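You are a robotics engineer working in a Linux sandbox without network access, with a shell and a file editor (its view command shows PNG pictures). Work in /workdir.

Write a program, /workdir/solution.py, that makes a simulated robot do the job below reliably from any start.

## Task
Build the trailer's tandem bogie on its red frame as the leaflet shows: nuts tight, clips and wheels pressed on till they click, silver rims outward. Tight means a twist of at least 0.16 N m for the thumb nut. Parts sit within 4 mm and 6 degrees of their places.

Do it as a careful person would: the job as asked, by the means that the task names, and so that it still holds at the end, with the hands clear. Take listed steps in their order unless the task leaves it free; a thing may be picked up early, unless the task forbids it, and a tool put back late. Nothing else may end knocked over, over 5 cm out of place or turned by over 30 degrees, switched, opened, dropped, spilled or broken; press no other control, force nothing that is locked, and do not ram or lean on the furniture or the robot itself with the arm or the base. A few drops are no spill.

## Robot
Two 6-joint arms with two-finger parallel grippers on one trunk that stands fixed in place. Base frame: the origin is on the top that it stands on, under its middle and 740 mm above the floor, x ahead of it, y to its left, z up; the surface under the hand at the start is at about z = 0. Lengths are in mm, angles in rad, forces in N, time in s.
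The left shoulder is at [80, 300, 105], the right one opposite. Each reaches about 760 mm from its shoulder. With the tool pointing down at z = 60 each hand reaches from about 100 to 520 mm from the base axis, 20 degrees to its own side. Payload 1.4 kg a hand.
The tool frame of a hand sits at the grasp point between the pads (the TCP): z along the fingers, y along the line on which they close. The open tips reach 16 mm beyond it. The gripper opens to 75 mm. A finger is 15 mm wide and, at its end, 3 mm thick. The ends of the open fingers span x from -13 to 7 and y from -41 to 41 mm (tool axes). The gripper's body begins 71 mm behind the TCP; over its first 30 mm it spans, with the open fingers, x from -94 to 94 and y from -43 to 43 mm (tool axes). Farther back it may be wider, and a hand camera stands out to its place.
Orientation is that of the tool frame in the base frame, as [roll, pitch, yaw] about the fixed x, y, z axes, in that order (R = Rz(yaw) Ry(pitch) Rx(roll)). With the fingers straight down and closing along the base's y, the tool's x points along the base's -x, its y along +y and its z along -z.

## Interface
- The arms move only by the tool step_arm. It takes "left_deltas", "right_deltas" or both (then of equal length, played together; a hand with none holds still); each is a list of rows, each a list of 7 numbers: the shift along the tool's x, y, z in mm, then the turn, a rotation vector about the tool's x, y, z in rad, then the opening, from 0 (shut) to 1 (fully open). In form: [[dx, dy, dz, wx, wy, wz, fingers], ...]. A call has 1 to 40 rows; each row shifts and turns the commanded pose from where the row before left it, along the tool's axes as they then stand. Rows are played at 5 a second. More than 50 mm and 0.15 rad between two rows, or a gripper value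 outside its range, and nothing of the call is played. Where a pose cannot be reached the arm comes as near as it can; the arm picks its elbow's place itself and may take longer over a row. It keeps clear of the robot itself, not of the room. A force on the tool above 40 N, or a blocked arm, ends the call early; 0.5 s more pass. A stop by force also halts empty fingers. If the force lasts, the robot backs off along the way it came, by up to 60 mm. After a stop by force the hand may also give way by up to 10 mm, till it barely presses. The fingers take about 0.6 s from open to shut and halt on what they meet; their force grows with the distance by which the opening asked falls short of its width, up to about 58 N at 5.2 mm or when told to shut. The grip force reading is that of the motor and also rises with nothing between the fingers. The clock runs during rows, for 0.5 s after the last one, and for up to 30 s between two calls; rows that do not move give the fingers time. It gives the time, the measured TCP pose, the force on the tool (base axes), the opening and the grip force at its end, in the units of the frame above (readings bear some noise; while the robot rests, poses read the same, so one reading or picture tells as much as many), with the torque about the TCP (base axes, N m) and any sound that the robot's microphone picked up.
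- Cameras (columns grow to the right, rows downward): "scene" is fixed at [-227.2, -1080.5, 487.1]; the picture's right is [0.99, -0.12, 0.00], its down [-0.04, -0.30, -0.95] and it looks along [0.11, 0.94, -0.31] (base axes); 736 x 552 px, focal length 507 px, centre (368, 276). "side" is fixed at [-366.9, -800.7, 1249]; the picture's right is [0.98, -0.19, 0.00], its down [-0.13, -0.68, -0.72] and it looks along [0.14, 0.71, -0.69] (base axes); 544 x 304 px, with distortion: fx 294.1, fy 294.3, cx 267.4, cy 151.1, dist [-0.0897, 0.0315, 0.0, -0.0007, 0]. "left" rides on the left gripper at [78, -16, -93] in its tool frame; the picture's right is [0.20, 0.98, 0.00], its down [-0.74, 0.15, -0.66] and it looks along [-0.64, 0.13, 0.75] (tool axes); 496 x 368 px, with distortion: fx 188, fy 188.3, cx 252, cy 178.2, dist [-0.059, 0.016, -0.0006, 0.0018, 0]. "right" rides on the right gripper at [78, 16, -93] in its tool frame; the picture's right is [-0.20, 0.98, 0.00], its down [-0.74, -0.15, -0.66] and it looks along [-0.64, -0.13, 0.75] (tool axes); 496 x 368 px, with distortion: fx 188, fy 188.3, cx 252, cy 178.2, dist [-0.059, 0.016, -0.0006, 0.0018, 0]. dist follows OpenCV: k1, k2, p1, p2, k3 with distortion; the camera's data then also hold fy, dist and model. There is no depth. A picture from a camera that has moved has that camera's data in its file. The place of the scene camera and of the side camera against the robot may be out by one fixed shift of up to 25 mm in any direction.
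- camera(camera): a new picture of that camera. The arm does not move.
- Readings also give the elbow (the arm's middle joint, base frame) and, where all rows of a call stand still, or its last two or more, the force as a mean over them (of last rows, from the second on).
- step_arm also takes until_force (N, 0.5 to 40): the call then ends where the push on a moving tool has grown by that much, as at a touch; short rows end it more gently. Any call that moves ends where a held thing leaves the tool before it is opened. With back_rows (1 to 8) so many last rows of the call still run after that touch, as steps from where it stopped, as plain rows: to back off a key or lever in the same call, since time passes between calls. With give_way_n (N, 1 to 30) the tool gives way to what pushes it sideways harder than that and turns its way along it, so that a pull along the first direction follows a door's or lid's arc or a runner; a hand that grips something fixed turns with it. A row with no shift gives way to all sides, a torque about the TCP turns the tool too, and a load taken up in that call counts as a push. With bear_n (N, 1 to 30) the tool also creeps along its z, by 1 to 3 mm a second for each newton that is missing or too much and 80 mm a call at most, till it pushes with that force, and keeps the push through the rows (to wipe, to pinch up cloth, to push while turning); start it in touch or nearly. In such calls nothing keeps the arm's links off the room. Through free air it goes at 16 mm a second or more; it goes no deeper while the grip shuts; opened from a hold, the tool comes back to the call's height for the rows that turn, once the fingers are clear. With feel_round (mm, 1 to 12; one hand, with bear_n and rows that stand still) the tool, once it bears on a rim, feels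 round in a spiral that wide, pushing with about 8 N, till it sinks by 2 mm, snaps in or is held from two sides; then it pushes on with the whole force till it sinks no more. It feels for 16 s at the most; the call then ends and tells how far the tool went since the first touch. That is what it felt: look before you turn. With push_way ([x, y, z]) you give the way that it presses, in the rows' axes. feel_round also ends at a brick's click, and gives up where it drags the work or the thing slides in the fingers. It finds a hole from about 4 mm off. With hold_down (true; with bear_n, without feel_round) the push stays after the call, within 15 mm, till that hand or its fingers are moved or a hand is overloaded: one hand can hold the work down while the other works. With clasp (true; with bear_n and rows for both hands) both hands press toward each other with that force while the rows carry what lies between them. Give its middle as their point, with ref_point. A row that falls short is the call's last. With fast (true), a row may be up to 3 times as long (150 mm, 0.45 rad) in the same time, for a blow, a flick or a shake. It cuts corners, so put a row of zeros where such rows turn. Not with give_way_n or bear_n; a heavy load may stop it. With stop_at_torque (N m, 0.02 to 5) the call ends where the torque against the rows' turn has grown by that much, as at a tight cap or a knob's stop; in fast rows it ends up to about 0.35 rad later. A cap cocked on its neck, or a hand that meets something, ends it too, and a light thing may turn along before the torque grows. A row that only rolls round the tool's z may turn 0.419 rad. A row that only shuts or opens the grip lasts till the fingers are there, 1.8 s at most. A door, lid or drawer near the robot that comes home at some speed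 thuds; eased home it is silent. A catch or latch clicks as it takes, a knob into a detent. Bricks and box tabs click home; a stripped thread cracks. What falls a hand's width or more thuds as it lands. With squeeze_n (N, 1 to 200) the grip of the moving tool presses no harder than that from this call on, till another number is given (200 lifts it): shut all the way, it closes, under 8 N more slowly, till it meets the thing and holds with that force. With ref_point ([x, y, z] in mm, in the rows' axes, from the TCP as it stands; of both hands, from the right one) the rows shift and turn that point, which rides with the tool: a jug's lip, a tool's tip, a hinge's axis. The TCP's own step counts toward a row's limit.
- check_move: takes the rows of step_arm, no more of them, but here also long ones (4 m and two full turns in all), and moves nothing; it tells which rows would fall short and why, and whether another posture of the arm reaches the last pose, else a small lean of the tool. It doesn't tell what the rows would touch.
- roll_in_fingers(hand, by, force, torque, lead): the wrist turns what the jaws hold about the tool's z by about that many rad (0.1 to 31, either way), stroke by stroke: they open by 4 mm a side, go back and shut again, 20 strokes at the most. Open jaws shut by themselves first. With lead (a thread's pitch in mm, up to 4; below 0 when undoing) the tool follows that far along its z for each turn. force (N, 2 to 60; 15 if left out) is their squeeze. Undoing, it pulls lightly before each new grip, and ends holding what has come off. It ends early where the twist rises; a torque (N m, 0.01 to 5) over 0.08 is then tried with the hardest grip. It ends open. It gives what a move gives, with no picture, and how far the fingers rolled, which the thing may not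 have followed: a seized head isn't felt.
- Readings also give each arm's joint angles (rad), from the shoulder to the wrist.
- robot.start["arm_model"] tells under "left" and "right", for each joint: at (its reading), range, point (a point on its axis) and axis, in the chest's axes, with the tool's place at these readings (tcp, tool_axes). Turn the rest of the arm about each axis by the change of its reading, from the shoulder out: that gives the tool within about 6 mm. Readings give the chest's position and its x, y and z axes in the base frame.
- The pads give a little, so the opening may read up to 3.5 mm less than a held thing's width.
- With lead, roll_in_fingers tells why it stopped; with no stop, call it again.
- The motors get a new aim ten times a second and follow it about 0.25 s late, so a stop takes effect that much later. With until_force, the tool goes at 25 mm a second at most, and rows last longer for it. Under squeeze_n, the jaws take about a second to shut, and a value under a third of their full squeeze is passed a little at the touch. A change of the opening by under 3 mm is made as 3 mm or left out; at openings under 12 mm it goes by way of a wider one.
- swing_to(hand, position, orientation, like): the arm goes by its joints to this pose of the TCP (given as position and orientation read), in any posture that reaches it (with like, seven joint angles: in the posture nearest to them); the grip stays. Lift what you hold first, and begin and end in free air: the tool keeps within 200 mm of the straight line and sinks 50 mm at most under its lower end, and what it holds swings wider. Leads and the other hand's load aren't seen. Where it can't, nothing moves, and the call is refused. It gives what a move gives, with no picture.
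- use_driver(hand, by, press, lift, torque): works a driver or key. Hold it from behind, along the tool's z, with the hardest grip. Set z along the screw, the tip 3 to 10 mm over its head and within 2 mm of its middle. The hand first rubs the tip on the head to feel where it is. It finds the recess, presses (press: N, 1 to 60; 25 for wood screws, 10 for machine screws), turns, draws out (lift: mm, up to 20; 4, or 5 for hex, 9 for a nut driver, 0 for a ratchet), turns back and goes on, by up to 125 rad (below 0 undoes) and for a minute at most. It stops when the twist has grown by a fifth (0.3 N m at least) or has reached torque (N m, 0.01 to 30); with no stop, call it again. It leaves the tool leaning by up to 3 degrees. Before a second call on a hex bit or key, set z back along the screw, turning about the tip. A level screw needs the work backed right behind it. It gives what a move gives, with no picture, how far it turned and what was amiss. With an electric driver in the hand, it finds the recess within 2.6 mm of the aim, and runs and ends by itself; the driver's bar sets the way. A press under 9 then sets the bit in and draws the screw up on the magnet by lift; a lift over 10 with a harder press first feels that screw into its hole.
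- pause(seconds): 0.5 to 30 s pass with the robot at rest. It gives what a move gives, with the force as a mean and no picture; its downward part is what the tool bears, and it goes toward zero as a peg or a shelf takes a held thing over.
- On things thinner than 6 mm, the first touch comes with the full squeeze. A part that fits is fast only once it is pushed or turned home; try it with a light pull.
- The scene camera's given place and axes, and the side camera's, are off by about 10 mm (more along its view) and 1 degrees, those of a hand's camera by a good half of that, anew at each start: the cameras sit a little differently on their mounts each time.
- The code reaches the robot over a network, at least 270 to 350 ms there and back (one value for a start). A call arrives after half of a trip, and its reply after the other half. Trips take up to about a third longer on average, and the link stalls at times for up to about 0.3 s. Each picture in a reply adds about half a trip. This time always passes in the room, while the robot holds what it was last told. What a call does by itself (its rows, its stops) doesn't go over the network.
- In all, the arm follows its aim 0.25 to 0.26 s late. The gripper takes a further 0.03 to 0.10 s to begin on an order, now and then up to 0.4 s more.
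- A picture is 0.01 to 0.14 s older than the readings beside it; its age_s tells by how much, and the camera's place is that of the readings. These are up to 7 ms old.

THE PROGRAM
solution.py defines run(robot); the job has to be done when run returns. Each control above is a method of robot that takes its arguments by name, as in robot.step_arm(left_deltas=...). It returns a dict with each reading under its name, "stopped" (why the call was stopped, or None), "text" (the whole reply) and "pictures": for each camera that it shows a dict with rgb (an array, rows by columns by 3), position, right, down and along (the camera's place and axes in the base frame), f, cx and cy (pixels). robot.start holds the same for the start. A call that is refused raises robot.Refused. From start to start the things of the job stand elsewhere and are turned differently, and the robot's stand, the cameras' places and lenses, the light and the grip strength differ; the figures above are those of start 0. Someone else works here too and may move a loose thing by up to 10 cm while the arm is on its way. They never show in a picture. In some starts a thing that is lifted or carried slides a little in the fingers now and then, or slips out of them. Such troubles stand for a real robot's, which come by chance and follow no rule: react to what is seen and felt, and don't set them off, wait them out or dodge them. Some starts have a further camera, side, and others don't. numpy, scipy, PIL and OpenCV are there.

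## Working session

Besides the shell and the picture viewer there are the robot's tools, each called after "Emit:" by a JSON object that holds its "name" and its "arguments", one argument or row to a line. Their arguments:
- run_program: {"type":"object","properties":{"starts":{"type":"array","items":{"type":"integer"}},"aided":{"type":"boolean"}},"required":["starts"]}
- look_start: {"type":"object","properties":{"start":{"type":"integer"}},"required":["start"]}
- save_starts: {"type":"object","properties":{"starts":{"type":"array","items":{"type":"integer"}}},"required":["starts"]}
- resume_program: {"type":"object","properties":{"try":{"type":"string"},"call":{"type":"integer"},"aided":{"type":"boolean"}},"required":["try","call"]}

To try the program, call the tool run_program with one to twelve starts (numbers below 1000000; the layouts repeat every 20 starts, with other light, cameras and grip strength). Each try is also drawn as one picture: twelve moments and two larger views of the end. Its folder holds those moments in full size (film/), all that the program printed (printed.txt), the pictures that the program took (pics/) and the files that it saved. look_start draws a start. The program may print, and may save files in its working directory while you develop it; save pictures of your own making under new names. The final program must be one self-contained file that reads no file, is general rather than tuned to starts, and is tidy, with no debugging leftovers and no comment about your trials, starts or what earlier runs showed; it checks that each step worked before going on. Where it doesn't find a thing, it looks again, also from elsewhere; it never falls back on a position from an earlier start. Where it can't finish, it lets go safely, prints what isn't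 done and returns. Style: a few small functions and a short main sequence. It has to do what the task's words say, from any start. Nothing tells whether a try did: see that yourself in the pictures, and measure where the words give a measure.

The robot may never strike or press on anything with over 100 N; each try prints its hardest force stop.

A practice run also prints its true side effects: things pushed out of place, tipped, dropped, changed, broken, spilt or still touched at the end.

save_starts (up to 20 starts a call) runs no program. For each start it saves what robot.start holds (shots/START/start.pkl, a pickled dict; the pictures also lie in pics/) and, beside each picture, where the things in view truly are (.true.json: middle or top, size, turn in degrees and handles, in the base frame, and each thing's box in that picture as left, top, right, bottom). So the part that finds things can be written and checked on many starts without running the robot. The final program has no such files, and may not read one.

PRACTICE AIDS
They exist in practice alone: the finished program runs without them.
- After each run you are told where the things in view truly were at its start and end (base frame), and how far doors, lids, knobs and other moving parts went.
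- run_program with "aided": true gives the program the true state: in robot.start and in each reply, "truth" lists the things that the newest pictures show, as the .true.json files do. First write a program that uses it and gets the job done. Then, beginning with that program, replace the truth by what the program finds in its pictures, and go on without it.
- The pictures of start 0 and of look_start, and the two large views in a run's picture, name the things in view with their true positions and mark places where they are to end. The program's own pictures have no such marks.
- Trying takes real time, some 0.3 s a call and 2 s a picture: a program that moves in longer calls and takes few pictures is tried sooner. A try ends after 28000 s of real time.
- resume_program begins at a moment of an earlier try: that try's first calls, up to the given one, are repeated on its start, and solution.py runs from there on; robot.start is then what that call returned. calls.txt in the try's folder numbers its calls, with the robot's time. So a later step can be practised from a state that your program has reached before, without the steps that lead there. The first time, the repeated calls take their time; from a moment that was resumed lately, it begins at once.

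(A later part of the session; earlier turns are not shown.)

```bash
cd /workdir; cat src/b_shapes.py
```

```text
# ---------------------------------------------------------------- shapes

RED, DARK, GREY, LIGHT, BRASS, ORANGE, ANY, GROOVE = range(8)


def box(*values):
    """Every combination of the values, one to a row: from three pairs, the corners of a box."""
    return np.array(list(itertools.product(*values)), float)


def lathe(*rings, sides=32):
    """The corners of a round body about z, from its (radius, z) rings."""
    a = np.arange(sides) * 2 * np.pi / sides
    return np.concatenate([np.c_[r * np.cos(a), r * np.sin(a), 0 * a + z] for r, z in rings])


class Shape:
    """A body of convex (corners, paint) solids, with points along its edges and on its faces."""

    def __init__(self, *solids):
        self.members = [(self, np.eye(4))]
        self.hulls = [ConvexHull(corners) for corners, _ in solids]
        self.paints = np.array([paint for _, paint in solids])
        planes = [np.unique(hull.equations.round(5), axis=0) for hull in self.hulls]
        self.planes = np.array([np.resize(p, (max(map(len, planes)), 4)) for p in planes], np.float32)
        self.corners = np.concatenate([hull.points for hull in self.hulls])
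        self.radius = length(self.corners).max()
        self.grain = np.sqrt(sum(hull.area for hull in self.hulls) / 500)
        self.edges = self.edge_points(np.clip(self.radius / 25, 1.5, 3))

    def outside(self, points, owner):
        """Which points of the owners' surfaces are neither buried in another solid nor a mere seam."""
        gap = (self.planes[..., :3] @ points.T.astype(np.float32) + self.planes[..., 3:]).max(1)
        gap[owner, np.arange(len(owner))] = 1
        return (gap > np.where(self.paints[:, None] == self.paints[owner], .02, -.02)).all(0)

    def edge_points(self, step):
        """Rows of: point, direction times length, the normals of the two faces, paint."""
        rows = []
        for k, hull in enumerate(self.hulls):
            for f, j in np.argwhere(hull.neighbors > np.arange(len(hull.neighbors))[:, None]):
                first, second = hull.equations[[f, hull.neighbors[f, j]], :3]
                if first @ second < .9999:
                    a, b = hull.points[np.delete(hull.simplices[f], j)]
                    n = max(1, round(length(b - a) / step))
                    rows += [[*(a + (b - a) * (i + .5) / n), *(b - a) / n, *first, *second, k] for i in range(n)]
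        rows = np.array(rows)
        rows = rows[self.outside(rows[:, :3], rows[:, 12].astype(int))]
        rows[:, 12] = self.paints[rows[:, 12].astype(int)]
        return rows

    @cache
    def skin(self, count=9000):
        """Points spread over the faces, and their paints."""
        triangles = np.concatenate([hull.points[hull.simplices] for hull in self.hulls])
        owner = np.repeat(np.arange(len(self.hulls)), [len(hull.simplices) for hull in self.hulls])
        area = np.cumsum(length(np.cross(triangles[:, 1] - triangles[:, 0], triangles[:, 2] - triangles[:, 0])))
        k = np.arange(count) + .5
        which = np.searchsorted(area, k / count * area[-1])
        a, b = np.sqrt(k * .7548777 % 1), k * .5698403 % 1
        points = (np.c_[1 - a, a * (1 - b), a * b][..., None] * triangles[which]).sum(1)
        keep = self.outside(points, owner[which])
        return points[keep], self.paints[owner[which][keep]]

    def depth(self, points):
        """How deep points lie within the body; negative outside."""
        gaps = self.planes[..., :3] @ points.reshape(-1, 3).T.astype(np.float32) + self.planes[..., 3:]
        return -gaps.max(1).min(0).reshape(points.shape[:-1])

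    def hides(self, eye, points, slack=.15):
        """Which points the body hides from the eye."""
        hidden = to_segment(np.zeros(3), eye, points) < self.radius + 3
        points = points[hidden]
        gap = self.planes[..., :3] @ points.T.astype(np.float32) + self.planes[..., 3:] + np.float32(slack)
        slope = self.planes[..., :3] @ (eye - points).T.astype(np.float32)
        entering = slope < -1e-4
        t = -gap / np.where(entering, slope, np.maximum(slope, 1e-4))
        hidden[hidden] = (np.where(entering, t, 0).max(1).clip(0) < np.where(entering, 1, t).min(1)).any(0)
        return hidden


class Assembly:
    """Shapes at fixed poses to one another, to be fitted as one."""

    def __init__(self, members):
        self.members = members
        self.edges = np.concatenate([shape.edges for shape, _ in members])
        poses = np.concatenate([np.broadcast_to(T, (len(shape.edges), 4, 4)) for shape, T in members])
        self.edges[:, :12] = (self.edges[:, :12].reshape(-1, 4, 3) @ poses[:, :3, :3].swapaxes(1, 2)).reshape(-1, 12)
        self.edges[:, :3] += place(poses)

    def hides(self, eye, points, slack):
        return np.any([shape.hides(apply(inv(T), [eye])[0], apply(inv(T), points), slack) for shape, T in self.members], 0)


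def frame_shape():
    solids = [(box((-55, 55), (-125, 125), (0, 8)), GREY)]
    solids += [(box((-34, 34), (y - 5.9, y + 5.9), (8, 23.5)), RED) for y in (-105.5, 0, 105.5)]
    for x in (-34, 34):
        solids += [(box((x - 4.9, x + 4.9), (-115, 115), (8, 25.8)), RED),
                   (np.r_[box((x - 10, x + 10), (-34, 34), [25.8]), box((x - 10, x + 10), (-20, 20), [40])], RED),
                   (lathe((3, 40), (3, 69.2), sides=16) + x * X, ANY)]
        solids += [(box((x + 8 * s, x + 10 * s), (-20, 20), (40, 46.2)), RED) for s in (-1, 1)]
    return Shape(*solids)


def spring_shape():
    leaves = (27.5, -11, -7), (37, -7, -4), (48, -4, -1), (64, -1, 1)
    solids = [(box((-7, 7), (-y, y), z), DARK) for y, *z in leaves] + [(lathe((3.6, .9), (3.6, 1.05), sides=16), DARK)]
    for s in (-1, 1):
        solids.append((box((-7.3, 7.3), (24 * s, 27.5 * s), (-11, 1.3)), LIGHT))
        solids += [(np.r_[box((-7, 7), (5.75 * e, 8.25 * e), (1, 9)), box((-7, 7), (7.2 * e, 8.25 * e), [11.4])]
                    + 52.4 * s * Y, LIGHT) for e in (-1, 1)]
    return Shape(*solids)


def ring_shape(radius, half, hole, side, face):
    solids = [(lathe((radius, .05 - half), (radius, half - .05)), side)]
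    for s in (-1, 1):
        solids += [(lathe((radius, s * (half - .1)), (radius, s * half)), face),
                   (lathe((hole, s * (half - .1)), (hole, s * (half + .3)), sides=16), DARK)]
    return Shape(*solids)


def axle_shape():
    solids = [(box((-4.8, 4.8), (-4.8, 4.8), (-43, 43)), DARK)]
    for s in (-1, 1):
        solids += [(lathe((7, 43 * s), (16, 46 * s), (16, 59 * s)), LIGHT),
                   (lathe((3, 59 * s), (3, 86 * s), sides=12), GREY)]
    return Shape(*solids)


def clip_shape():
    legs = [(box((-7, 7), (9 * s, 12 * s), (-7.5, 4.5)), ORANGE) for s in (-1, 1)]
    return Shape((box((-7, 7), (-12, 12), (4.5, 7.5)), ORANGE), *legs)


def wheel_shape(*offsets):
    solids = [(lathe((32, -13), (40.6, -12.3), (43, -10), (43, 10), (40.6, 12.3), (32, 13), sides=40), DARK)]
    for s in (-1, 1):
        solids += [(lathe((21, 12 * s), (21, 13.3 * s)), ANY), (lathe((4, 12 * s), (4, 13.6 * s), sides=16), DARK)]
    shape = Shape(*[(corners + z * Z, paint) for z in offsets for corners, paint in solids])
    grooves = lathe(*[(43, z + 5.1 * k) for z in offsets for k in (-1.5, -.5, .5, 1.5)], sides=135)
    out = grooves * [1, 1, 0] / 43
    shape.edges = np.r_[shape.edges, np.c_[grooves, 2 * np.cross(Z, out), out, out, np.full(len(out), GROOVE)]]
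    return shape


FINGER_RINGS = (16, 7, -4.4, 0, 2.8), (-11, 7.1, -28.5, .8, 7.5), (-56, 7, -68, 3.75, 26.5)
FINGER = np.array([box(x, (inner, outer), [z]) for z, *x, inner, outer in FINGER_RINGS])
FINGER_POINTS = np.concatenate([box((-1, 2, 4.5), (0, 2.8), [16]),
                                *np.linspace(FINGER[0], FINGER[1], 7), *np.linspace(FINGER[1], FINGER[2], 5)[1:]])
BODY_POINTS = np.concatenate([box(np.linspace(-94, 94, 9), np.linspace(-43, 43, 5), [-71]),
                              box((-94, 100), (-40, -20, 0, 20, 40), [-115]),
                              lathe((40, -166), (40, -240), sides=8) - 44 * X])
PAD, TIP = np.array([1, 0, 12]), np.array([7, 0, 16])
WIDEST = 75


def finger_points(opening):
    """Points on both fingers in the tool frame, for each opening."""
    one = FINGER_POINTS + np.multiply.outer(opening, Y / 2)[..., None, :]
    return np.concatenate([one, one * [1, -1, 1]], -2)


@cache
def hand_shape(opening):
    """The fingers in the tool frame, with the edges that stand free of the gripper's body."""
    shape = Shape(*[((np.concatenate(FINGER[k:k + 2]) + opening / 2 * Y) * [1, s, 1], DARK) for k in (0, 1) for s in (-1, 1)])
    shape.edges = shape.edges[shape.edges[:, 2] > -42]
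    return shape


class Kind:
    """One sort of part, about its own middle.

    A grip is (point between the pads, closing axis, width); the hand may come from any side of that axis,
    and the first grip is the one to mount it with. A part comes to its seat from "entry" mm away. "play" is how
    far the hand may stay above its planned height in picking, and how far the part may stop short of its seat."""

    def __init__(self, name, shape, paint, grips, seats, rests, flips, turns, entry, play):
        self.name, self.shape, self.paint, self.entry, self.play = name, shape, paint, entry, play
        self.seats, self.rests, self.round = np.array(seats), np.array(rests), turns > 2
        self.symmetries = np.concatenate([turn(Z, np.arange(turns) * 2 * np.pi / turns) @ F for F in (SAME, *flips)])
        self.across = grips[0][1]
        self.widths = np.array([width for *_, width in grips for _ in (1, -1)], float)
        around = turn(Y, np.arange(APPROACHES) * 2 * np.pi / APPROACHES) @ shift(-PAD)
        self.grips = np.array([shift(point) @ ONTO[np.argmax(axis)] @ side @ around
                               for point, axis, _ in grips for side in (SAME, turn(Z, np.pi))])
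        fingers = apply(self.grips, finger_points(self.widths + 2)[:, None])
        self.usable = (shape.depth(fingers) < 0).all(-1)


SAME, FLIP, ON_X, ON_Y = np.eye(4), turn(X, np.pi), turn(Y, -np.pi / 2), turn(X, np.pi / 2)
ONTO = turn(Z, np.pi / 2), SAME, ON_Y
APPROACHES = 36
RAILS, AXLES, AXLE_HEIGHT = (-34, 34), (-52.4, 52.4), 57

FRAME = frame_shape()
SPRING = Kind("leaf spring", spring_shape(), DARK, [((0, 0, -3), X, 14)] + [((0, y, 9.2), Y, 16.5) for y in AXLES],
              [shift([x, 0, 51]) for x in RAILS], (SAME, ON_X, FLIP), [], 2, 38, (3, 9.5))
WASHER = Kind("washer", ring_shape(9, 4, 3.5, ANY, LIGHT), LIGHT, [((0, 0, 0), Y, 18)],
              [shift([x, 0, 56]) for x in RAILS], (SAME, ON_Y), [FLIP], 24, 27, (4, 6))
NUT = Kind("thumb nut", ring_shape(12.5, 5.4, 3.3, BRASS, BRASS), BRASS, [((0, 0, 0), Y, 25)],
           [shift([x, 0, 65.5]) for x in RAILS], (SAME, ON_Y), [FLIP], 24, 18, (4, 6.8))
AXLE = Kind("axle", axle_shape(), DARK, [((0, 0, 0), X, 10)],
            [shift([0, y, AXLE_HEIGHT]) @ turn(Z, np.pi / 2) @ ON_Y for y in AXLES], [ON_Y], [FLIP], 4, 21, (4, 4))
CLIP = Kind("clip", clip_shape(), ORANGE, [((0, 0, 1), Y, 24), ((0, 0, 1), X, 14)],
            [shift([x, y, 60]) for x in RAILS for y in AXLES], (SAME, ON_X, ON_Y, FLIP), [], 2, 19, (4, 6))
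WHEEL = Kind("wheel", wheel_shape(0), DARK, [((0, 25, 0), Z, 26)],
             [shift([72 * s, y, AXLE_HEIGHT]) @ turn(Z, s * np.pi / 2) @ ON_Y for s in (-1, 1) for y in AXLES],
             (ON_Y, SAME), [], 18, 34, (4, 8))
SPRING.usable[2:] &= SPRING.grips[2:, :, 2, 2] < .3
WHEEL.usable &= WHEEL.grips[..., 1, 2] < -.8
KINDS = SPRING, WASHER, NUT, AXLE, CLIP, WHEEL
CRADLE, CRADLED = Shape((box((-22, 22), (-40, 40), (0, 22)), ANY)), (-28.7, 28.7)
PAIR = copy(WHEEL)
PAIR.shape, PAIR.rests = wheel_shape(*CRADLED), WHEEL.rests[:1]
```

```bash
cd /workdir; cat src/c_vision.py src/e_finding.py
```

```text
# ---------------------------------------------------------------- pictures and shape fitting

def ramp(x, low, high):
    return np.clip((x - low) / (high - low), 0, 1)


def sample(image, uv, kind=cv2.INTER_CUBIC):
    return cv2.remap(image, uv.astype(np.float32), None, kind)


class View:
    """An undistorted picture of a hand camera, with how much each pixel looks like each paint."""
    SIZE = 544, 408

    def __init__(self, arm, picture, q, opening):
        self.arm, self.q, self.opening = arm, q, round(opening, 1)
        self.f, self.centre = picture["f"], np.array(self.SIZE) / 2
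        K = [[self.f, 0, picture["cx"] - .5], [0, picture.get("fy", self.f), picture["cy"] - .5], [0, 0, 1]]
        plain = [[self.f, 0, self.centre[0]], [0, self.f, self.centre[1]], [0, 0, 1]]
        uv = cv2.initUndistortRectifyMap(np.array(K), np.array(picture.get("dist", np.zeros(5)), float), None,
                                         np.array(plain), self.SIZE, cv2.CV_32FC2)[0]
        self.rgb = sample(np.ascontiguousarray(picture["rgb"]), uv)
        self.inside = ((uv > 2) & (uv < np.array(picture["rgb"].shape[1::-1]) - 3)).all(-1)
        self.inside[[0, -1]] = self.inside[:, [0, -1]] = False
        self.develop()

    def develop(self):
        """Takes over the arm's calibration."""
        self.pose = self.arm.tool(self.q) @ self.arm.mount
        bodies = [hull.points for hull in hand_shape(self.opening).hulls] + GRIPPER_BODY
        self.clear = self.inside & ~self.cover([apply(inv(self.arm.mount), body) for body in bodies], 2)
        self.read_paints()

    def cover(self, bodies, grow):
        """The pixels behind convex bodies that are given in the camera's frame."""
        mask = np.zeros(self.SIZE[::-1], np.uint8)
        for corners in bodies:
            cv2.fillConvexPoly(mask, cv2.convexHull(self.pixels(corners).round().astype(np.int32)), 1)
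        return cv2.dilate(mask, np.ones((2 * grow + 1,) * 2)) > 0

    def read_paints(self):
        """Maps from -100 (unlike a paint) to 100, and of how tan the wood is; 0 where the picture doesn't tell."""
        log = np.log(cv2.GaussianBlur(self.rgb, (0, 0), .7).astype(np.float32) + 6)
        tones = np.stack([log[..., 1], log[..., 0] - log[..., 1], log[..., 1] - log[..., 2]])
        wood = self.clear & (abs(tones[1] - .17) < .13) & (abs(tones[2] - .34) < .2)
        if wood.sum() > 5000:
            self.arm.wood.append(np.median(tones[:, wood], 1))
        usual = np.r_[self.arm.wood[-1][0], np.median(self.arm.wood, 0)[1:] - [.14, .25]].astype(np.float32)
        light, warm, yellow = tones - usual[:, None, None]
        tan, hue = (warm + yellow) / 2, warm / yellow.clip(.1)
        grey = ramp(tan, .14, .06)
        hole = ramp(cv2.morphologyEx(light, cv2.MORPH_BLACKHAT, np.ones((13, 13))), .4, .8) * ramp(light, -.2, -.6)
        dark = np.max([grey * ramp(light, -.15, -.45), ramp(light, -1, -1.4) * ramp(tan, .35, .2), hole], 0)
        maps = np.stack([ramp(warm, .45, .75) * ramp(hue, 1.8, 2.8),
                         dark,
                         grey,
                         grey * ramp(light, -.6, -.3),
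                         ramp(yellow, .5, .8) * ramp(hue, .52, .42),
                         ramp(warm, .35, .5) * ramp(yellow, .45, .65) * ramp(hue, .42, .52)])
        self.maps = (maps * 200 - 100).astype(np.int8) * self.clear
        self.tan = np.where(self.clear & (tan > .11) & (tan < .45) & (light > -1.1), tan * 500, 0).astype(np.uint8)

    def pixels(self, points):
        """Where points given in the camera's frame show."""
        return points[..., :2] * (self.f / np.maximum(points[..., 2:], 5)) + self.centre.astype(points.dtype)

    def cells(self, points):
        """The flat indices of those pixels; the picture's border for what is out of view."""
        u, v = np.moveaxis((self.pixels(points) + .5).astype(np.int32), -1, 0)
        return v.clip(0, self.SIZE[1] - 1) * self.SIZE[0] + u.clip(0, self.SIZE[0] - 1)


GRIPPER_BODY = [box((-75, -12), (-46, 46), (-150, -54))]


def sphere_points(n):
    z = 1 - (2 * np.arange(n) + 1) / n
    a = np.arange(n) * np.pi * (3 - 5 ** .5)
    return np.c_[np.sqrt(1 - z * z) * np.cos(a), np.sqrt(1 - z * z) * np.sin(a), z]


SIGHTS = sphere_points(400)
INNER, OUTER = 130, 70


@cache
def templates(shape):
    """For each line of sight: points that show the shape's paints, then points just around it."""
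    points, paints = shape.skin()
    cell = shape.grain / 2
    size = int(2 * shape.radius / cell) + 12
    out = []
    for sight in SIGHTS:
        across = unit(np.cross(sight, [.6, .8, 0]))
        axes = np.array([across, np.cross(sight, across), sight])
        order = np.argsort(points @ sight)
        ij = (points[order] @ axes[:2].T / cell + size / 2).astype(int)
        front = np.full((size, size), -1, np.float32)
        front[ij[:, 0], ij[:, 1]] = order
        body = cv2.morphologyEx((front >= 0).astype(np.uint8), cv2.MORPH_CLOSE, np.ones((2, 2))) | (front >= 0)
        front[paints[front.astype(int)] == ANY] = -1
        near = cv2.dilate(front, np.ones((7, 7)))
        inner, outer = front[front >= 0].astype(int), np.argwhere((near >= 0) & (body == 0))
        inner = inner[np.argsort(paints[inner], kind="stable")]
        weight = np.cumsum(np.bincount(paints[inner])[paints[inner]] ** -.45)
        inner = inner[np.searchsorted(weight, (np.arange(INNER) + .5) / INNER * weight[-1])]
        outer = outer[np.linspace(0, len(outer) - 1, OUTER).astype(int)]
        beside = near[outer[:, 0], outer[:, 1]].astype(int)
        around = np.c_[(outer + .5 - size / 2) * cell, points[beside] @ sight] @ axes
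        out.append(np.c_[np.r_[points[inner], around], paints[np.r_[inner, beside]]])
    out = np.array(out, np.float32)
    return out[..., :3].copy(), out[..., 3].astype(np.int32) * np.prod(View.SIZE, dtype=np.int32)


def likeness(shape, poses, views):
    """For each pose, the sum over the views of how well the paints fit: 1 for a perfect one."""
    weights = np.r_[np.full(INNER, .005 / INNER), np.full(OUTER, -.005 / OUTER)].astype(np.float32)
    total = 0
    for view, (member, offset) in itertools.product(views, shape.members):
        points, layers = templates(member)
        M = (inv(view.pose) @ poses @ offset).astype(np.float32)
        sight = (place(inv(M)) @ SIGHTS.T).argmax(-1)
        total = total + view.maps.ravel()[layers[sight] + view.cells(apply(M, points[sight]))] @ weights * member.grain
    return total / sum(member.grain for member, _ in shape.members)


def climb(shape, T, views, spread, rounds=7, count=120):
    """The pose near T with the best likeness, by a cloud of poses that draws together."""
    mean, root = np.zeros(6), np.diag(spread)
    for _ in range(rounds):
        x = mean + RNG.standard_normal((count, len(root))) @ root
        best = x[np.argsort(-likeness(shape, nudge(T, x), views))[:count // 8]]
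        root = np.linalg.qr(np.r_[(best - best.mean(0)) * np.sqrt(.75 / len(best)), root * .5], "r")
        mean = best.mean(0)
    return nudge(T, mean)


def outline(shape, T, view, screens):
    """The shape's visible edge points: place in the camera's frame, pixel, outward normal, weight."""
    M = inv(view.pose) @ T
    eye, e = place(inv(M)), shape.edges
    sight = unit(eye - e[:, :3])
    first, second = (e[:, 6:9] * sight).sum(1), (e[:, 9:12] * sight).sum(1)
    rim = first * second < 0
    crease = ((e[:, 6:9] * e[:, 9:12]).sum(1) < .6) & (np.minimum(first, second) > .1)
    groove = (e[:, 12] == GROOVE) & (first > .3) & (length(eye - e[:, :3]) < 150)
    keep = (rim | crease | groove) & view.clear.ravel()[view.cells(apply(M, e[:, :3]))]
    for other, pose in [(shape, T), *screens]:
        A = inv(pose)
        keep[keep] = ~other.hides(place(A @ view.pose), apply(A @ T, e[keep, :3]), .15 if pose is T else -.5)
    e = e[keep]
    points = apply(M, e[:, :3])
    uv = view.pixels(points)
    along, out = (view.pixels(points + d @ M[:3, :3].T * .01) - uv for d in (e[:, 3:6], e[:, 6:9] + e[:, 9:12]))
    normal = unit(along[:, ::-1] * [-1, 1])
    normal *= np.where((normal * out).sum(1) < 0, -1, 1)[:, None]
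    return points, uv, normal, np.minimum(length(along) * 100, 3), e[:, 12].astype(int), rim[keep]


def edge_offsets(view, uv, normal, paint, rim, reach):
    """How far along its normal the likeliest edge in the picture lies from each point, and how clear it is."""
    s = np.arange(-reach - 1.5, reach + 1.6, .5)
    at = uv[:, None] + s[:, None] * normal[:, None]
    side = (normal[:, ::-1] * [-.7, .7])[:, None]
    image = view.rgb.astype(np.float32)
    colour = sample(image, at) + sample(image, at + side) + sample(image, at - side)
    slope = length(colour[:, 3:] - colour[:, :-3]) / 4.5
    dip = gaussian_filter1d(colour[:, 1:-2] + colour[:, 2:-1], 1.6, axis=1, order=2).sum(-1).clip(0)
    slope = np.where((paint == GROOVE)[:, None], dip / 2, slope)
    s = (s[4:-1] + s[1:-4]) / 2
    before, here, after = slope[:, :-2], slope[:, 1:-1], slope[:, 2:]
    merit = np.sqrt(here) * (here > before) * (here >= after) * np.exp(-(s / reach) ** 2)
    u, v = np.moveaxis((at + .5).astype(int), -1, 0)
    fits = view.maps[paint.clip(0, ANY - 1)[:, None], v.clip(0, view.SIZE[1] - 1), u.clip(0, view.SIZE[0] - 1)]
    within, beyond = fits[:, :-5] / 200 + .5, fits[:, 5:] / 200 + .5
    merit *= np.where((paint >= ANY)[:, None], 1, (.3 + within) * np.where(rim[:, None], 1.4 - beyond, 1))
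    pick = np.arange(len(uv)), merit.argmax(1)
    a, b, c = before[pick], here[pick], after[pick]
    return s[pick[1]] + .25 * (a - c) / np.minimum(a - 2 * b + c, -1e-6), ramp(b, 2, 10) * (merit[pick] > 0)


def edge_terms(shape, T, view, reach, screens=()):
    """The normal equations for a nudge of T towards the picture's edges; edge length found, and expected."""
    points, uv, normal, weight, paint, rim = outline(shape, T, view, screens)
    if len(uv) < 6:
        return np.zeros((6, 6)), np.zeros(6), 0, 0
    offset, clearness = edge_offsets(view, uv, normal, paint, rim, reach)
    pull = np.c_[normal, -(normal * points[:, :2]).sum(1) / points[:, 2]] * view.f / points[:, 2:] @ view.pose[:3, :3].T
    J = np.c_[pull, np.cross(apply(view.pose, points) - place(T), pull)]
    w = weight * clearness / (1 + (4 * offset / reach) ** 2) ** 2
    return J.T @ (J * w[:, None]), J.T @ (w * offset), weight @ (clearness * np.exp(-(offset / 1.2) ** 2)), weight.sum()


def refine(sightings, T, doubt, expected=None, reaches=(5, 4, 3, 2, 2), screens=()):
    """Fits a pose to the edges in (shape, view) pairs, loosely held at the expected pose by its six doubts.

    Returns the pose, the share of the edges that was found, and what the pictures alone tell of the pose."""
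    expected = T if expected is None else expected
    for reach in reaches:
        H, g, found, total = map(sum, zip(*[edge_terms(shape, T, view, reach, screens) for shape, view in sightings]))
        back = difference(expected, T)
        hold = 1 / (np.square(doubt) + back ** 2 / 4)
        T = nudge(T, np.linalg.solve(H + np.diag(hold), g + hold * back))
    return T, found / max(total, 10), H


def best_fit(sightings, starts, doubt, expected, screens=(), toll=.02):
    """The best fit from several starts, and its share; straying from the expected pose costs a toll."""
    fits = [refine(sightings, T, doubt, expected, (4, 3, 2, 2, 2), screens)[:2] for T in starts]
    return max(fits, key=lambda fit: fit[1] - toll * length(difference(fit[0], expected) / doubts(1, 5)))
# ---------------------------------------------------------------- finding the parts

class Part:
    def __init__(self, kind, pose, quality=1):
        self.kind, self.pose, self.quality = kind, pose, quality
        self.seat = self.bound = None
        self.seen_by, self.silver, self.tries, self.fast, self.checked = [], 0, 0, False, False


def bottom(shape, T):
    return apply(T, shape.corners)[..., 2].min(-1)


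def upright(kind, T):
    """For a round part that doesn't lie flat, the same pose with its y axis as steep as it gets."""
    return T @ turn(Z, np.arctan2(-T[2, 0], T[2, 1])) if kind.round and abs(T[2, 2]) < .9 else T


def levelled(kind, T):
    """The nearest pose in which the part stands square on the table."""
    T = upright(kind, T)
    k = abs(T[2, :3]).argmax()
    axis = np.cross(T[:3, k] * np.sign(T[2, k]), Z)
    T = nudge(T, np.r_[0, 0, 0, unit(axis) * np.arcsin(length(axis))])
    return shift(-bottom(kind.shape, T) * Z) @ T


def views_of(point, views, screens, most):
    """The nearest views that show a point."""
    seeing = [view for view in views if view.clear.ravel()[view.cells(apply(inv(view.pose), [point]))[0]]
              and not any(shape.hides(place(inv(T) @ view.pose), apply(inv(T), [point]))[0] for shape, T in screens)]
    far = np.array([length(place(view.pose) - point) for view in seeing])
    return [seeing[k] for k in np.argsort(far)[:most] if far[k] < 2 * far.min()]


def fit_pose(kind, T, views, screens, leaning):
    """Fits a loose part's pose from near T, square on its support or free to lean."""
    level = levelled(kind, T)
    T = upright(kind, T) if leaning else shift(place(T) - place(level)) @ level
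    doubt = doubts((9, 9, 2), (6, 6, 20) if leaning else (.01, .01, 20))
    T, share, _ = refine([(kind.shape, view) for view in views], T, doubt, level, (4, 3, 2, 2), screens)
    colour = max(likeness(kind.shape, T[None], views)[0] / len(views), 0)
    T = upright(kind, T)
    usual = (.94 if leaning else 1) * (1 if kind.round or T[2, 2] > .7 else .92)
    usual *= 1 - .3 * ramp(max(-440 - T[1, 3], T[1, 3] - 560, 100 - T[0, 3]), 0, 50)
    return Part(kind, T, share ** .6 * colour ** .4 * usual * ramp(bottom(kind.shape, T), -12, -4))


def polish(part, views, screens):
    """Fits a part again from poses round its own, lest the fit rest on wrong edges."""
    for size in (3, 1.5):
        starts = nudge(part.pose, RNG.standard_normal((8, 6)) * doubts((size, size, size / 2), (0, 0, size)))
        part = surest([part, *(fit_pose(part.kind, T, views, screens, False) for T in starts)])
    return part


def surest(parts):
    return max(parts, key=lambda part: part.quality)


def best_guess(kind, rests, point, spread, views, lean=0):
    """The pose near a point, resting in one of the given ways, in which the paints fit best; and how well."""
    count = 150 if kind.shape.radius < 20 and not lean else 600
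    poses = turn(Y, RNG.uniform(-lean, lean, count)) @ np.array(rests)[RNG.integers(len(rests), size=count)]
    x, y = (point[:2] + RNG.uniform(-spread, spread, (count, 2))).T
    poses = lying(x, y, RNG.uniform(0, 2 * np.pi, count), RNG.choice([0, 0, 8], count) - bottom(kind.shape, poses)) @ poses
    T = poses[likeness(kind.shape, poses, views[:4]).argmax()]
    step = np.clip(spread / 3, 2, 8)
    T = climb(kind.shape, T, views, doubts((step, step, 3), (10 * lean, 10 * lean, 10)), 7, 64)
    return T, likeness(kind.shape, T[None], views)[0] / len(views)


def examine(kind, point, views, screens, spread, guesses=()):
    """The best fit of a part that lies in any pose near a point."""
    guesses = [*guesses, *(best_guess(kind, [rest], point, spread, views)[0] for rest in kind.rests)]
    square = [fit_pose(kind, T, views, screens, False) for T in guesses]
    guesses = [part.pose for part in square] + [best_guess(kind, kind.rests, point, spread, views, 1)[0] for _ in range(2)]
    guesses = [climb(kind.shape, T, views, doubts(2 + kind.shape.radius / 25, (16, 16, 5)), 9, 96) for T in guesses]
    return surest(square + [fit_pose(kind, T, views, screens, True) for T in guesses])


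SEARCHED = np.stack(np.meshgrid(np.arange(50., 700, 4), np.arange(-560., 640, 4), [0], indexing="ij"), -1)[:, :, 0]


def hot_spots(kind, views, others, most):
    """Where on the table, known parts aside, the views agree on a patch of the part's paint."""
    points = (SEARCHED + (place(levelled(kind, kind.rests[0])) + 3 * Z)).astype(np.float32)
    total, weight = 0, 1e-6
    for view in views:
        seen = apply(inv(view.pose).astype(np.float32), points)
        cells = view.cells(seen)
        w = view.clear.ravel()[cells] / (seen ** 2).sum(-1)
        total, weight = total + w * (view.maps[kind.paint].ravel()[cells] + 100.) / 200, weight + w
    blur = np.ptp(kind.shape.corners, axis=0).min() / 12 + .5
    share = total / weight * (above(widened(stamp([(s, T) for s, T in others if s is not FRAME]), 4), SEARCHED) == 0)
    evidence = cv2.GaussianBlur(share, (0, 0), blur) - cv2.GaussianBlur(share, (0, 0), 4 * blur)
    reach = int(kind.shape.radius / 8) * 2 + 3
    peaks = (evidence == cv2.dilate(evidence, np.ones((reach, reach)))) & (evidence > .04)
    return points[peaks][np.argsort(-evidence[peaks])][:most].astype(float)


def find_parts(kind, views, others, most):
    """The parts of a kind that the views show, the surest first; others are the (shape, pose) of known things."""
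    screens = [(shape, T) for shape, T in others if shape.radius > 40]
    rough = []
    for point in hot_spots(kind, views, others, 30):
        seeing = views_of(point, views, screens, 6)
        for _ in range(2 if len(seeing) > 1 else 0):
            rough.append(Part(kind, *best_guess(kind, kind.rests, point, kind.shape.radius * .55, seeing)))
    found = []
    for part in distinct(rough, others, .2)[:most + 4]:
        seeing = views_of(place(part.pose), views, screens, 8)
        found += [examine(kind, place(part.pose), seeing, screens, kind.shape.radius / 5)] if seeing else []
    return distinct([part for part in found if bottom(kind.shape, part.pose) < 30], others, .33)[:most]


def distinct(parts, others, least):
    """Those parts of some quality that lie neither in a known thing nor in a surer part."""
    kept = []
    for part in sorted(parts, key=lambda part: -part.quality):
        shape, taken = part.kind.shape, others + [(other.kind.shape, other.pose) for other in kept]
        if part.quality > least and not any(overlap(shape, part.pose, *other) for other in taken):
            kept.append(part)
    return kept


def overlap(shape, T, other, pose):
    """Whether a good part of one body lies within another."""
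    if length(place(T) - place(pose)) < min(shape.radius, other.radius) / 2:
        return True
    return (other.depth(apply(inv(pose) @ T, shape.skin(400)[0])) > -1.5).mean() > .2


HUB, TYRE = lathe((9, 13), (13, 13), (17, 13), sides=16), lathe((27, 13), (31, 13))


def shine(T, view, screens):
    """A picture's evidence that the hub on a wheel's +z side is the silver one, by how it stands out from the tyre."""
    facing, tones = unit(place(inv(T) @ view.pose))[2], []
    for points in apply(T, HUB), apply(T, TYRE):
        cells = view.cells(apply(inv(view.pose), points))
        seen = view.clear.ravel()[cells] & (points[:, 2] > min(T[2, 3] - 24, 24))
        for shape, pose in screens:
            seen &= ~shape.hides(place(inv(pose) @ view.pose), apply(inv(pose), points), -3)
        if seen.sum() < 25:
            return 0
        tones.append(np.log(view.rgb.reshape(-1, 3)[cells[seen]].mean(1) + 6))
    contrast = np.percentile(tones[0], 80) - np.median(tones[1])
    return ramp(facing, .25, .55) * np.clip(contrast - min(.1 + 1.05 * facing, .8), -.4, .4)


def turn_silver_up(part, views, screens):
    """Turns a wheel's pose so that its z points out of the silver rim, by these views and, less so, by earlier ones."""
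    evidence = sum(shine(part.pose, view, screens) - shine(part.pose @ FLIP, view, screens) for view in views)
    log("shine", round(evidence, 2), round(part.silver, 2), show(part.pose))  #D
    evidence += min(part.silver, 1) * .6
    part.pose, part.silver = part.pose if evidence >= 0 else part.pose @ FLIP, abs(evidence)
```

```bash
cd /workdir; cat dev/debug.py dev/ed.py dev/lg.sh dev/st.py; ls dev; ls
```

```text
import resource, os, pickle, time, json, traceback
np.set_printoptions(precision=1, suppress=True, linewidth=200)
LEVEL = 1
CALLS = [0]
LOGFILE = [None]
PICS = [0]
CONFIG = json.load(open("/workdir/dev/config.json"))


def log(*a, level=1):
    a = [np.round(x, 2).tolist() if isinstance(x, (list, float)) and x and not isinstance(x, list) else x for x in a]
    if LOGFILE[0] is not None:
        print(f"[{CALLS[0]}]" + "." * (level - 1), *a, file=LOGFILE[0], flush=True)
    elif level <= LEVEL:
        print(*a)


def show(T):
    return f"({T[0, 3]:.1f},{T[1, 3]:.1f},{T[2, 3]:.1f} yaw {np.degrees(np.arctan2(T[1, 0], T[0, 0])):.0f} z {T[:3, 2].round(2).tolist()})"


def keep_picture(arm, reply):
    pic = dict(reply["pictures"][arm.side]); pic["rgb"] = cv2.imencode(".png", np.ascontiguousarray(pic["rgb"]))[1]
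    b = BENCH[0]
    state = None if b is None else (b.frame, [(p.kind.name, p.pose, p.seat) for p in b.parts if p is not arm.part])
    pickle.dump(dict(call=CALLS[0], side=arm.side, pic=pic, q=arm.q, opening=arm.opening, errors=arm.errors, mount=arm.mount, wood=arm.wood[-30:],
                     held=(arm.part.kind.name, arm.held) if arm.part else None, state=state, truth=reply.get("truth")), open(f"v{CALLS[0]}.pkl", "wb"))


class Counting:
    def __init__(self, robot):
        self.robot, self.start, self.Refused = robot, robot.start, robot.Refused

    def __getattr__(self, name):
        def call(**kw):
            CALLS[0] += 1
            r = getattr(self.robot, name)(**kw)
            ex = [l for l in r["text"].split("\n") if l.strip() and not l.startswith(("left_", "right_", "t:", "chest", "head pan", "stops so far")) and "joints allow" not in l]
            if ex and name != "camera" or r.get("heard"): log("TEXT", " | ".join(ex)[:220])
            CLOCK[0] = r.get("t", CLOCK[0])
            return r
        return call


BENCH = [None]
CLOCK = [0]
TROUBLES = [0]


def troubled():
    TROUBLES[0] += 1
    if TROUBLES[0] > CONFIG.get("troubles", 1e9): raise KeyboardInterrupt


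class Saver(pickle.Pickler):
    def persistent_id(self, o):
        if isinstance(o, Counting): return "robot"
        if isinstance(o, Kind): return "K" + o.name
        if isinstance(o, Shape): return "S" + next(k.name for k in KINDS if k.shape is o)
        if isinstance(o, type) and o in (Bench, Arm, Part, Grip): return "C" + o.__name__
        if isinstance(o, Grip): return ("G", float(o.width), bool(o.mounts), float(o.slant))


def load_state(f, robot):
    class Loader(pickle.Unpickler):
        def persistent_load(self, i):
            if i == "robot": return robot
            if i[0] == "G": return Grip(*i[1:])
            if i[0] == "C": return globals()[i[1:]]
            k = next(k for k in KINDS if k.name == i[1:])
            return k if i[0] == "K" else k.shape
    return Loader(open(f, "rb")).load()


def checkpoint(bench, kind):
    BENCH[0] = bench
    log("checkpoint", kind.name, f"cpu {time.process_time():.0f} t {CLOCK[0]:.0f} at {time.strftime('%H:%M')} rss {resource.getrusage(0).ru_maxrss // 1024}")
    Saver(open(f"s{CALLS[0]}.pkl", "wb")).dump(bench)
    if CONFIG.get("until") == kind.name or CALLS[0] - CONFIG.get("call", 0) > CONFIG.get("calls", 1e9): raise KeyboardInterrupt


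plain_run = run if "run" in globals() else None


def run(robot):
    global Bench
    LOGFILE[0] = open("log.txt", "w")
    robot = Counting(robot)
    try:
        if CONFIG.get("try"):
            CALLS[0] = CONFIG["call"]
            bench = load_state(f"/workdir/runs/{CONFIG['try']}/s{CONFIG['call']}.pkl", robot)
            Bench.__new__ = lambda cls, robot: bench
            Bench.__init__ = lambda self, robot: None
        plain_run(robot)
    except KeyboardInterrupt:
        pass
    except Exception:
        log(traceback.format_exc()); print(traceback.format_exc()[-600:])
    print("cpu", round(time.process_time()), "calls", CALLS[0], "troubles", TROUBLES[0])
import re,glob
def path(f): return glob.glob(f'/workdir/src/{f[0]}_*.py')[0]
def sub(f,a,b):
    f=path(f); s=open(f).read(); assert s.count(a)==1,(f,s.count(a),a); open(f,'w').write(s.replace(a,b))
def func(f,name,new):
    f=path(f); s=open(f).read(); m=re.search(rf'^( *)def {name}\(',s,re.M); assert m,name
    e=re.search(rf'\n\n(?: {{0,{len(m[1])}}}\S|\n)|\n*\Z',s[m.end():])
    open(f,'w').write(s[:m.start()]+new.rstrip('\n')+s[m.end()+e.start():])
#!/bin/sh
# lg.sh run start from to [level2]
awk -v a=$3 -v b=$4 -v l=${5:-1} '{n=$1; gsub(/[^0-9]/,"",n); d=gsub(/\./,".",$1); if (n+0>=a && n+0<=b && d<l) print}' /workdir/runs/$1_start$2/log.txt | grep -v " frame 0\.[5678]\|checkpoint\|TEXT head pan, tilt: [^|]*$\|TEXT stops so far[^|]*$\|TEXT head pan, tilt: [^|]*| stops so far[^|]*$" | sed 's/  */ /g; s/\[ /[/g; s/; the commanded pose is now the measured one//' | cut -c1-${W:-190}
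from runlab import *
def state(run,call):
    fs={int(re.findall(r's(\d+)\.pkl',f)[0]):f for f in glob.glob(f'/workdir/runs/{run}/s[0-9]*.pkl')}; c=max(k for k in fs if k<=call)
    return load_state(fs[c],None)
def hmap(b,c,r=(200,220)):
    H=np.maximum(b.terrain,stamp(b.things())); im=cv2.applyColorMap(np.minimum(H.astype(int)*4,255).astype(np.uint8),cv2.COLORMAP_TURBO)
    if c is None: return im[150:950,100:1400][::-1,::-1].copy()
    i,j=(np.array(c[:2])-MAP_CORNER).astype(int); return im[i-r[0]:i+r[0],j-r[1]:j+r[1]][::-1,::-1].copy()
H33.pkl
H34.pkl
V24.pkl
X0.pkl
__pycache__
base.py
bench_033_start0.pkl
bench_033_start1.pkl
bench_033_start13.pkl
bench_033_start16.pkl
bench_033_start3.pkl
bench_033_start4.pkl
bench_033_start6.pkl
bench_033_start7.pkl
bench_s0.pkl
bench_s11.pkl
bench_s14.pkl
bench_s15.pkl
bench_s18.pkl
bench_s2.pkl
bench_s5.pkl
bench_s6.pkl
bench_s8.pkl
build.py
cal0.pkl
cal11.pkl
cal14.pkl
cal15.pkl
cal18.pkl
cal2.pkl
cal5.pkl
cal6.pkl
cal8.pkl
calfit.py
cam.py
config.json
crop.py
debug.py
det.py
e1.py
e2.py
e3.py
e4.py
e5.py
e6.py
ed.py
exp.py
fin.pkl
fits.pkl
fr.py
fr0.pkl
fr2.py
geo.py
h0.pkl
h1.pkl
held.py
held2.py
hx.py
insp.py
iw.py
kin.py
lab.py
lay.png
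lay2.py
layouts.py
lg.sh
loaderr.py
mk.py
mkheld.py
o0.txt
o1.txt
parts0.pkl
parts11.pkl
parts14.pkl
parts15.pkl
parts18.pkl
parts2.pkl
parts5.pkl
parts6.pkl
parts8.pkl
plan.py
runlab.py
seatoff.py
self.pkl
selfc.py
show.py
sites.py
sol.py
st.py
t.py
t2.py
undefined.py
v.png
v2.png
vis.py
wh.pkl
wh.py
wp.py
xarm.py
xlib.py
dev
pics
runs
shots
solution.py
src
src_033
start0
```

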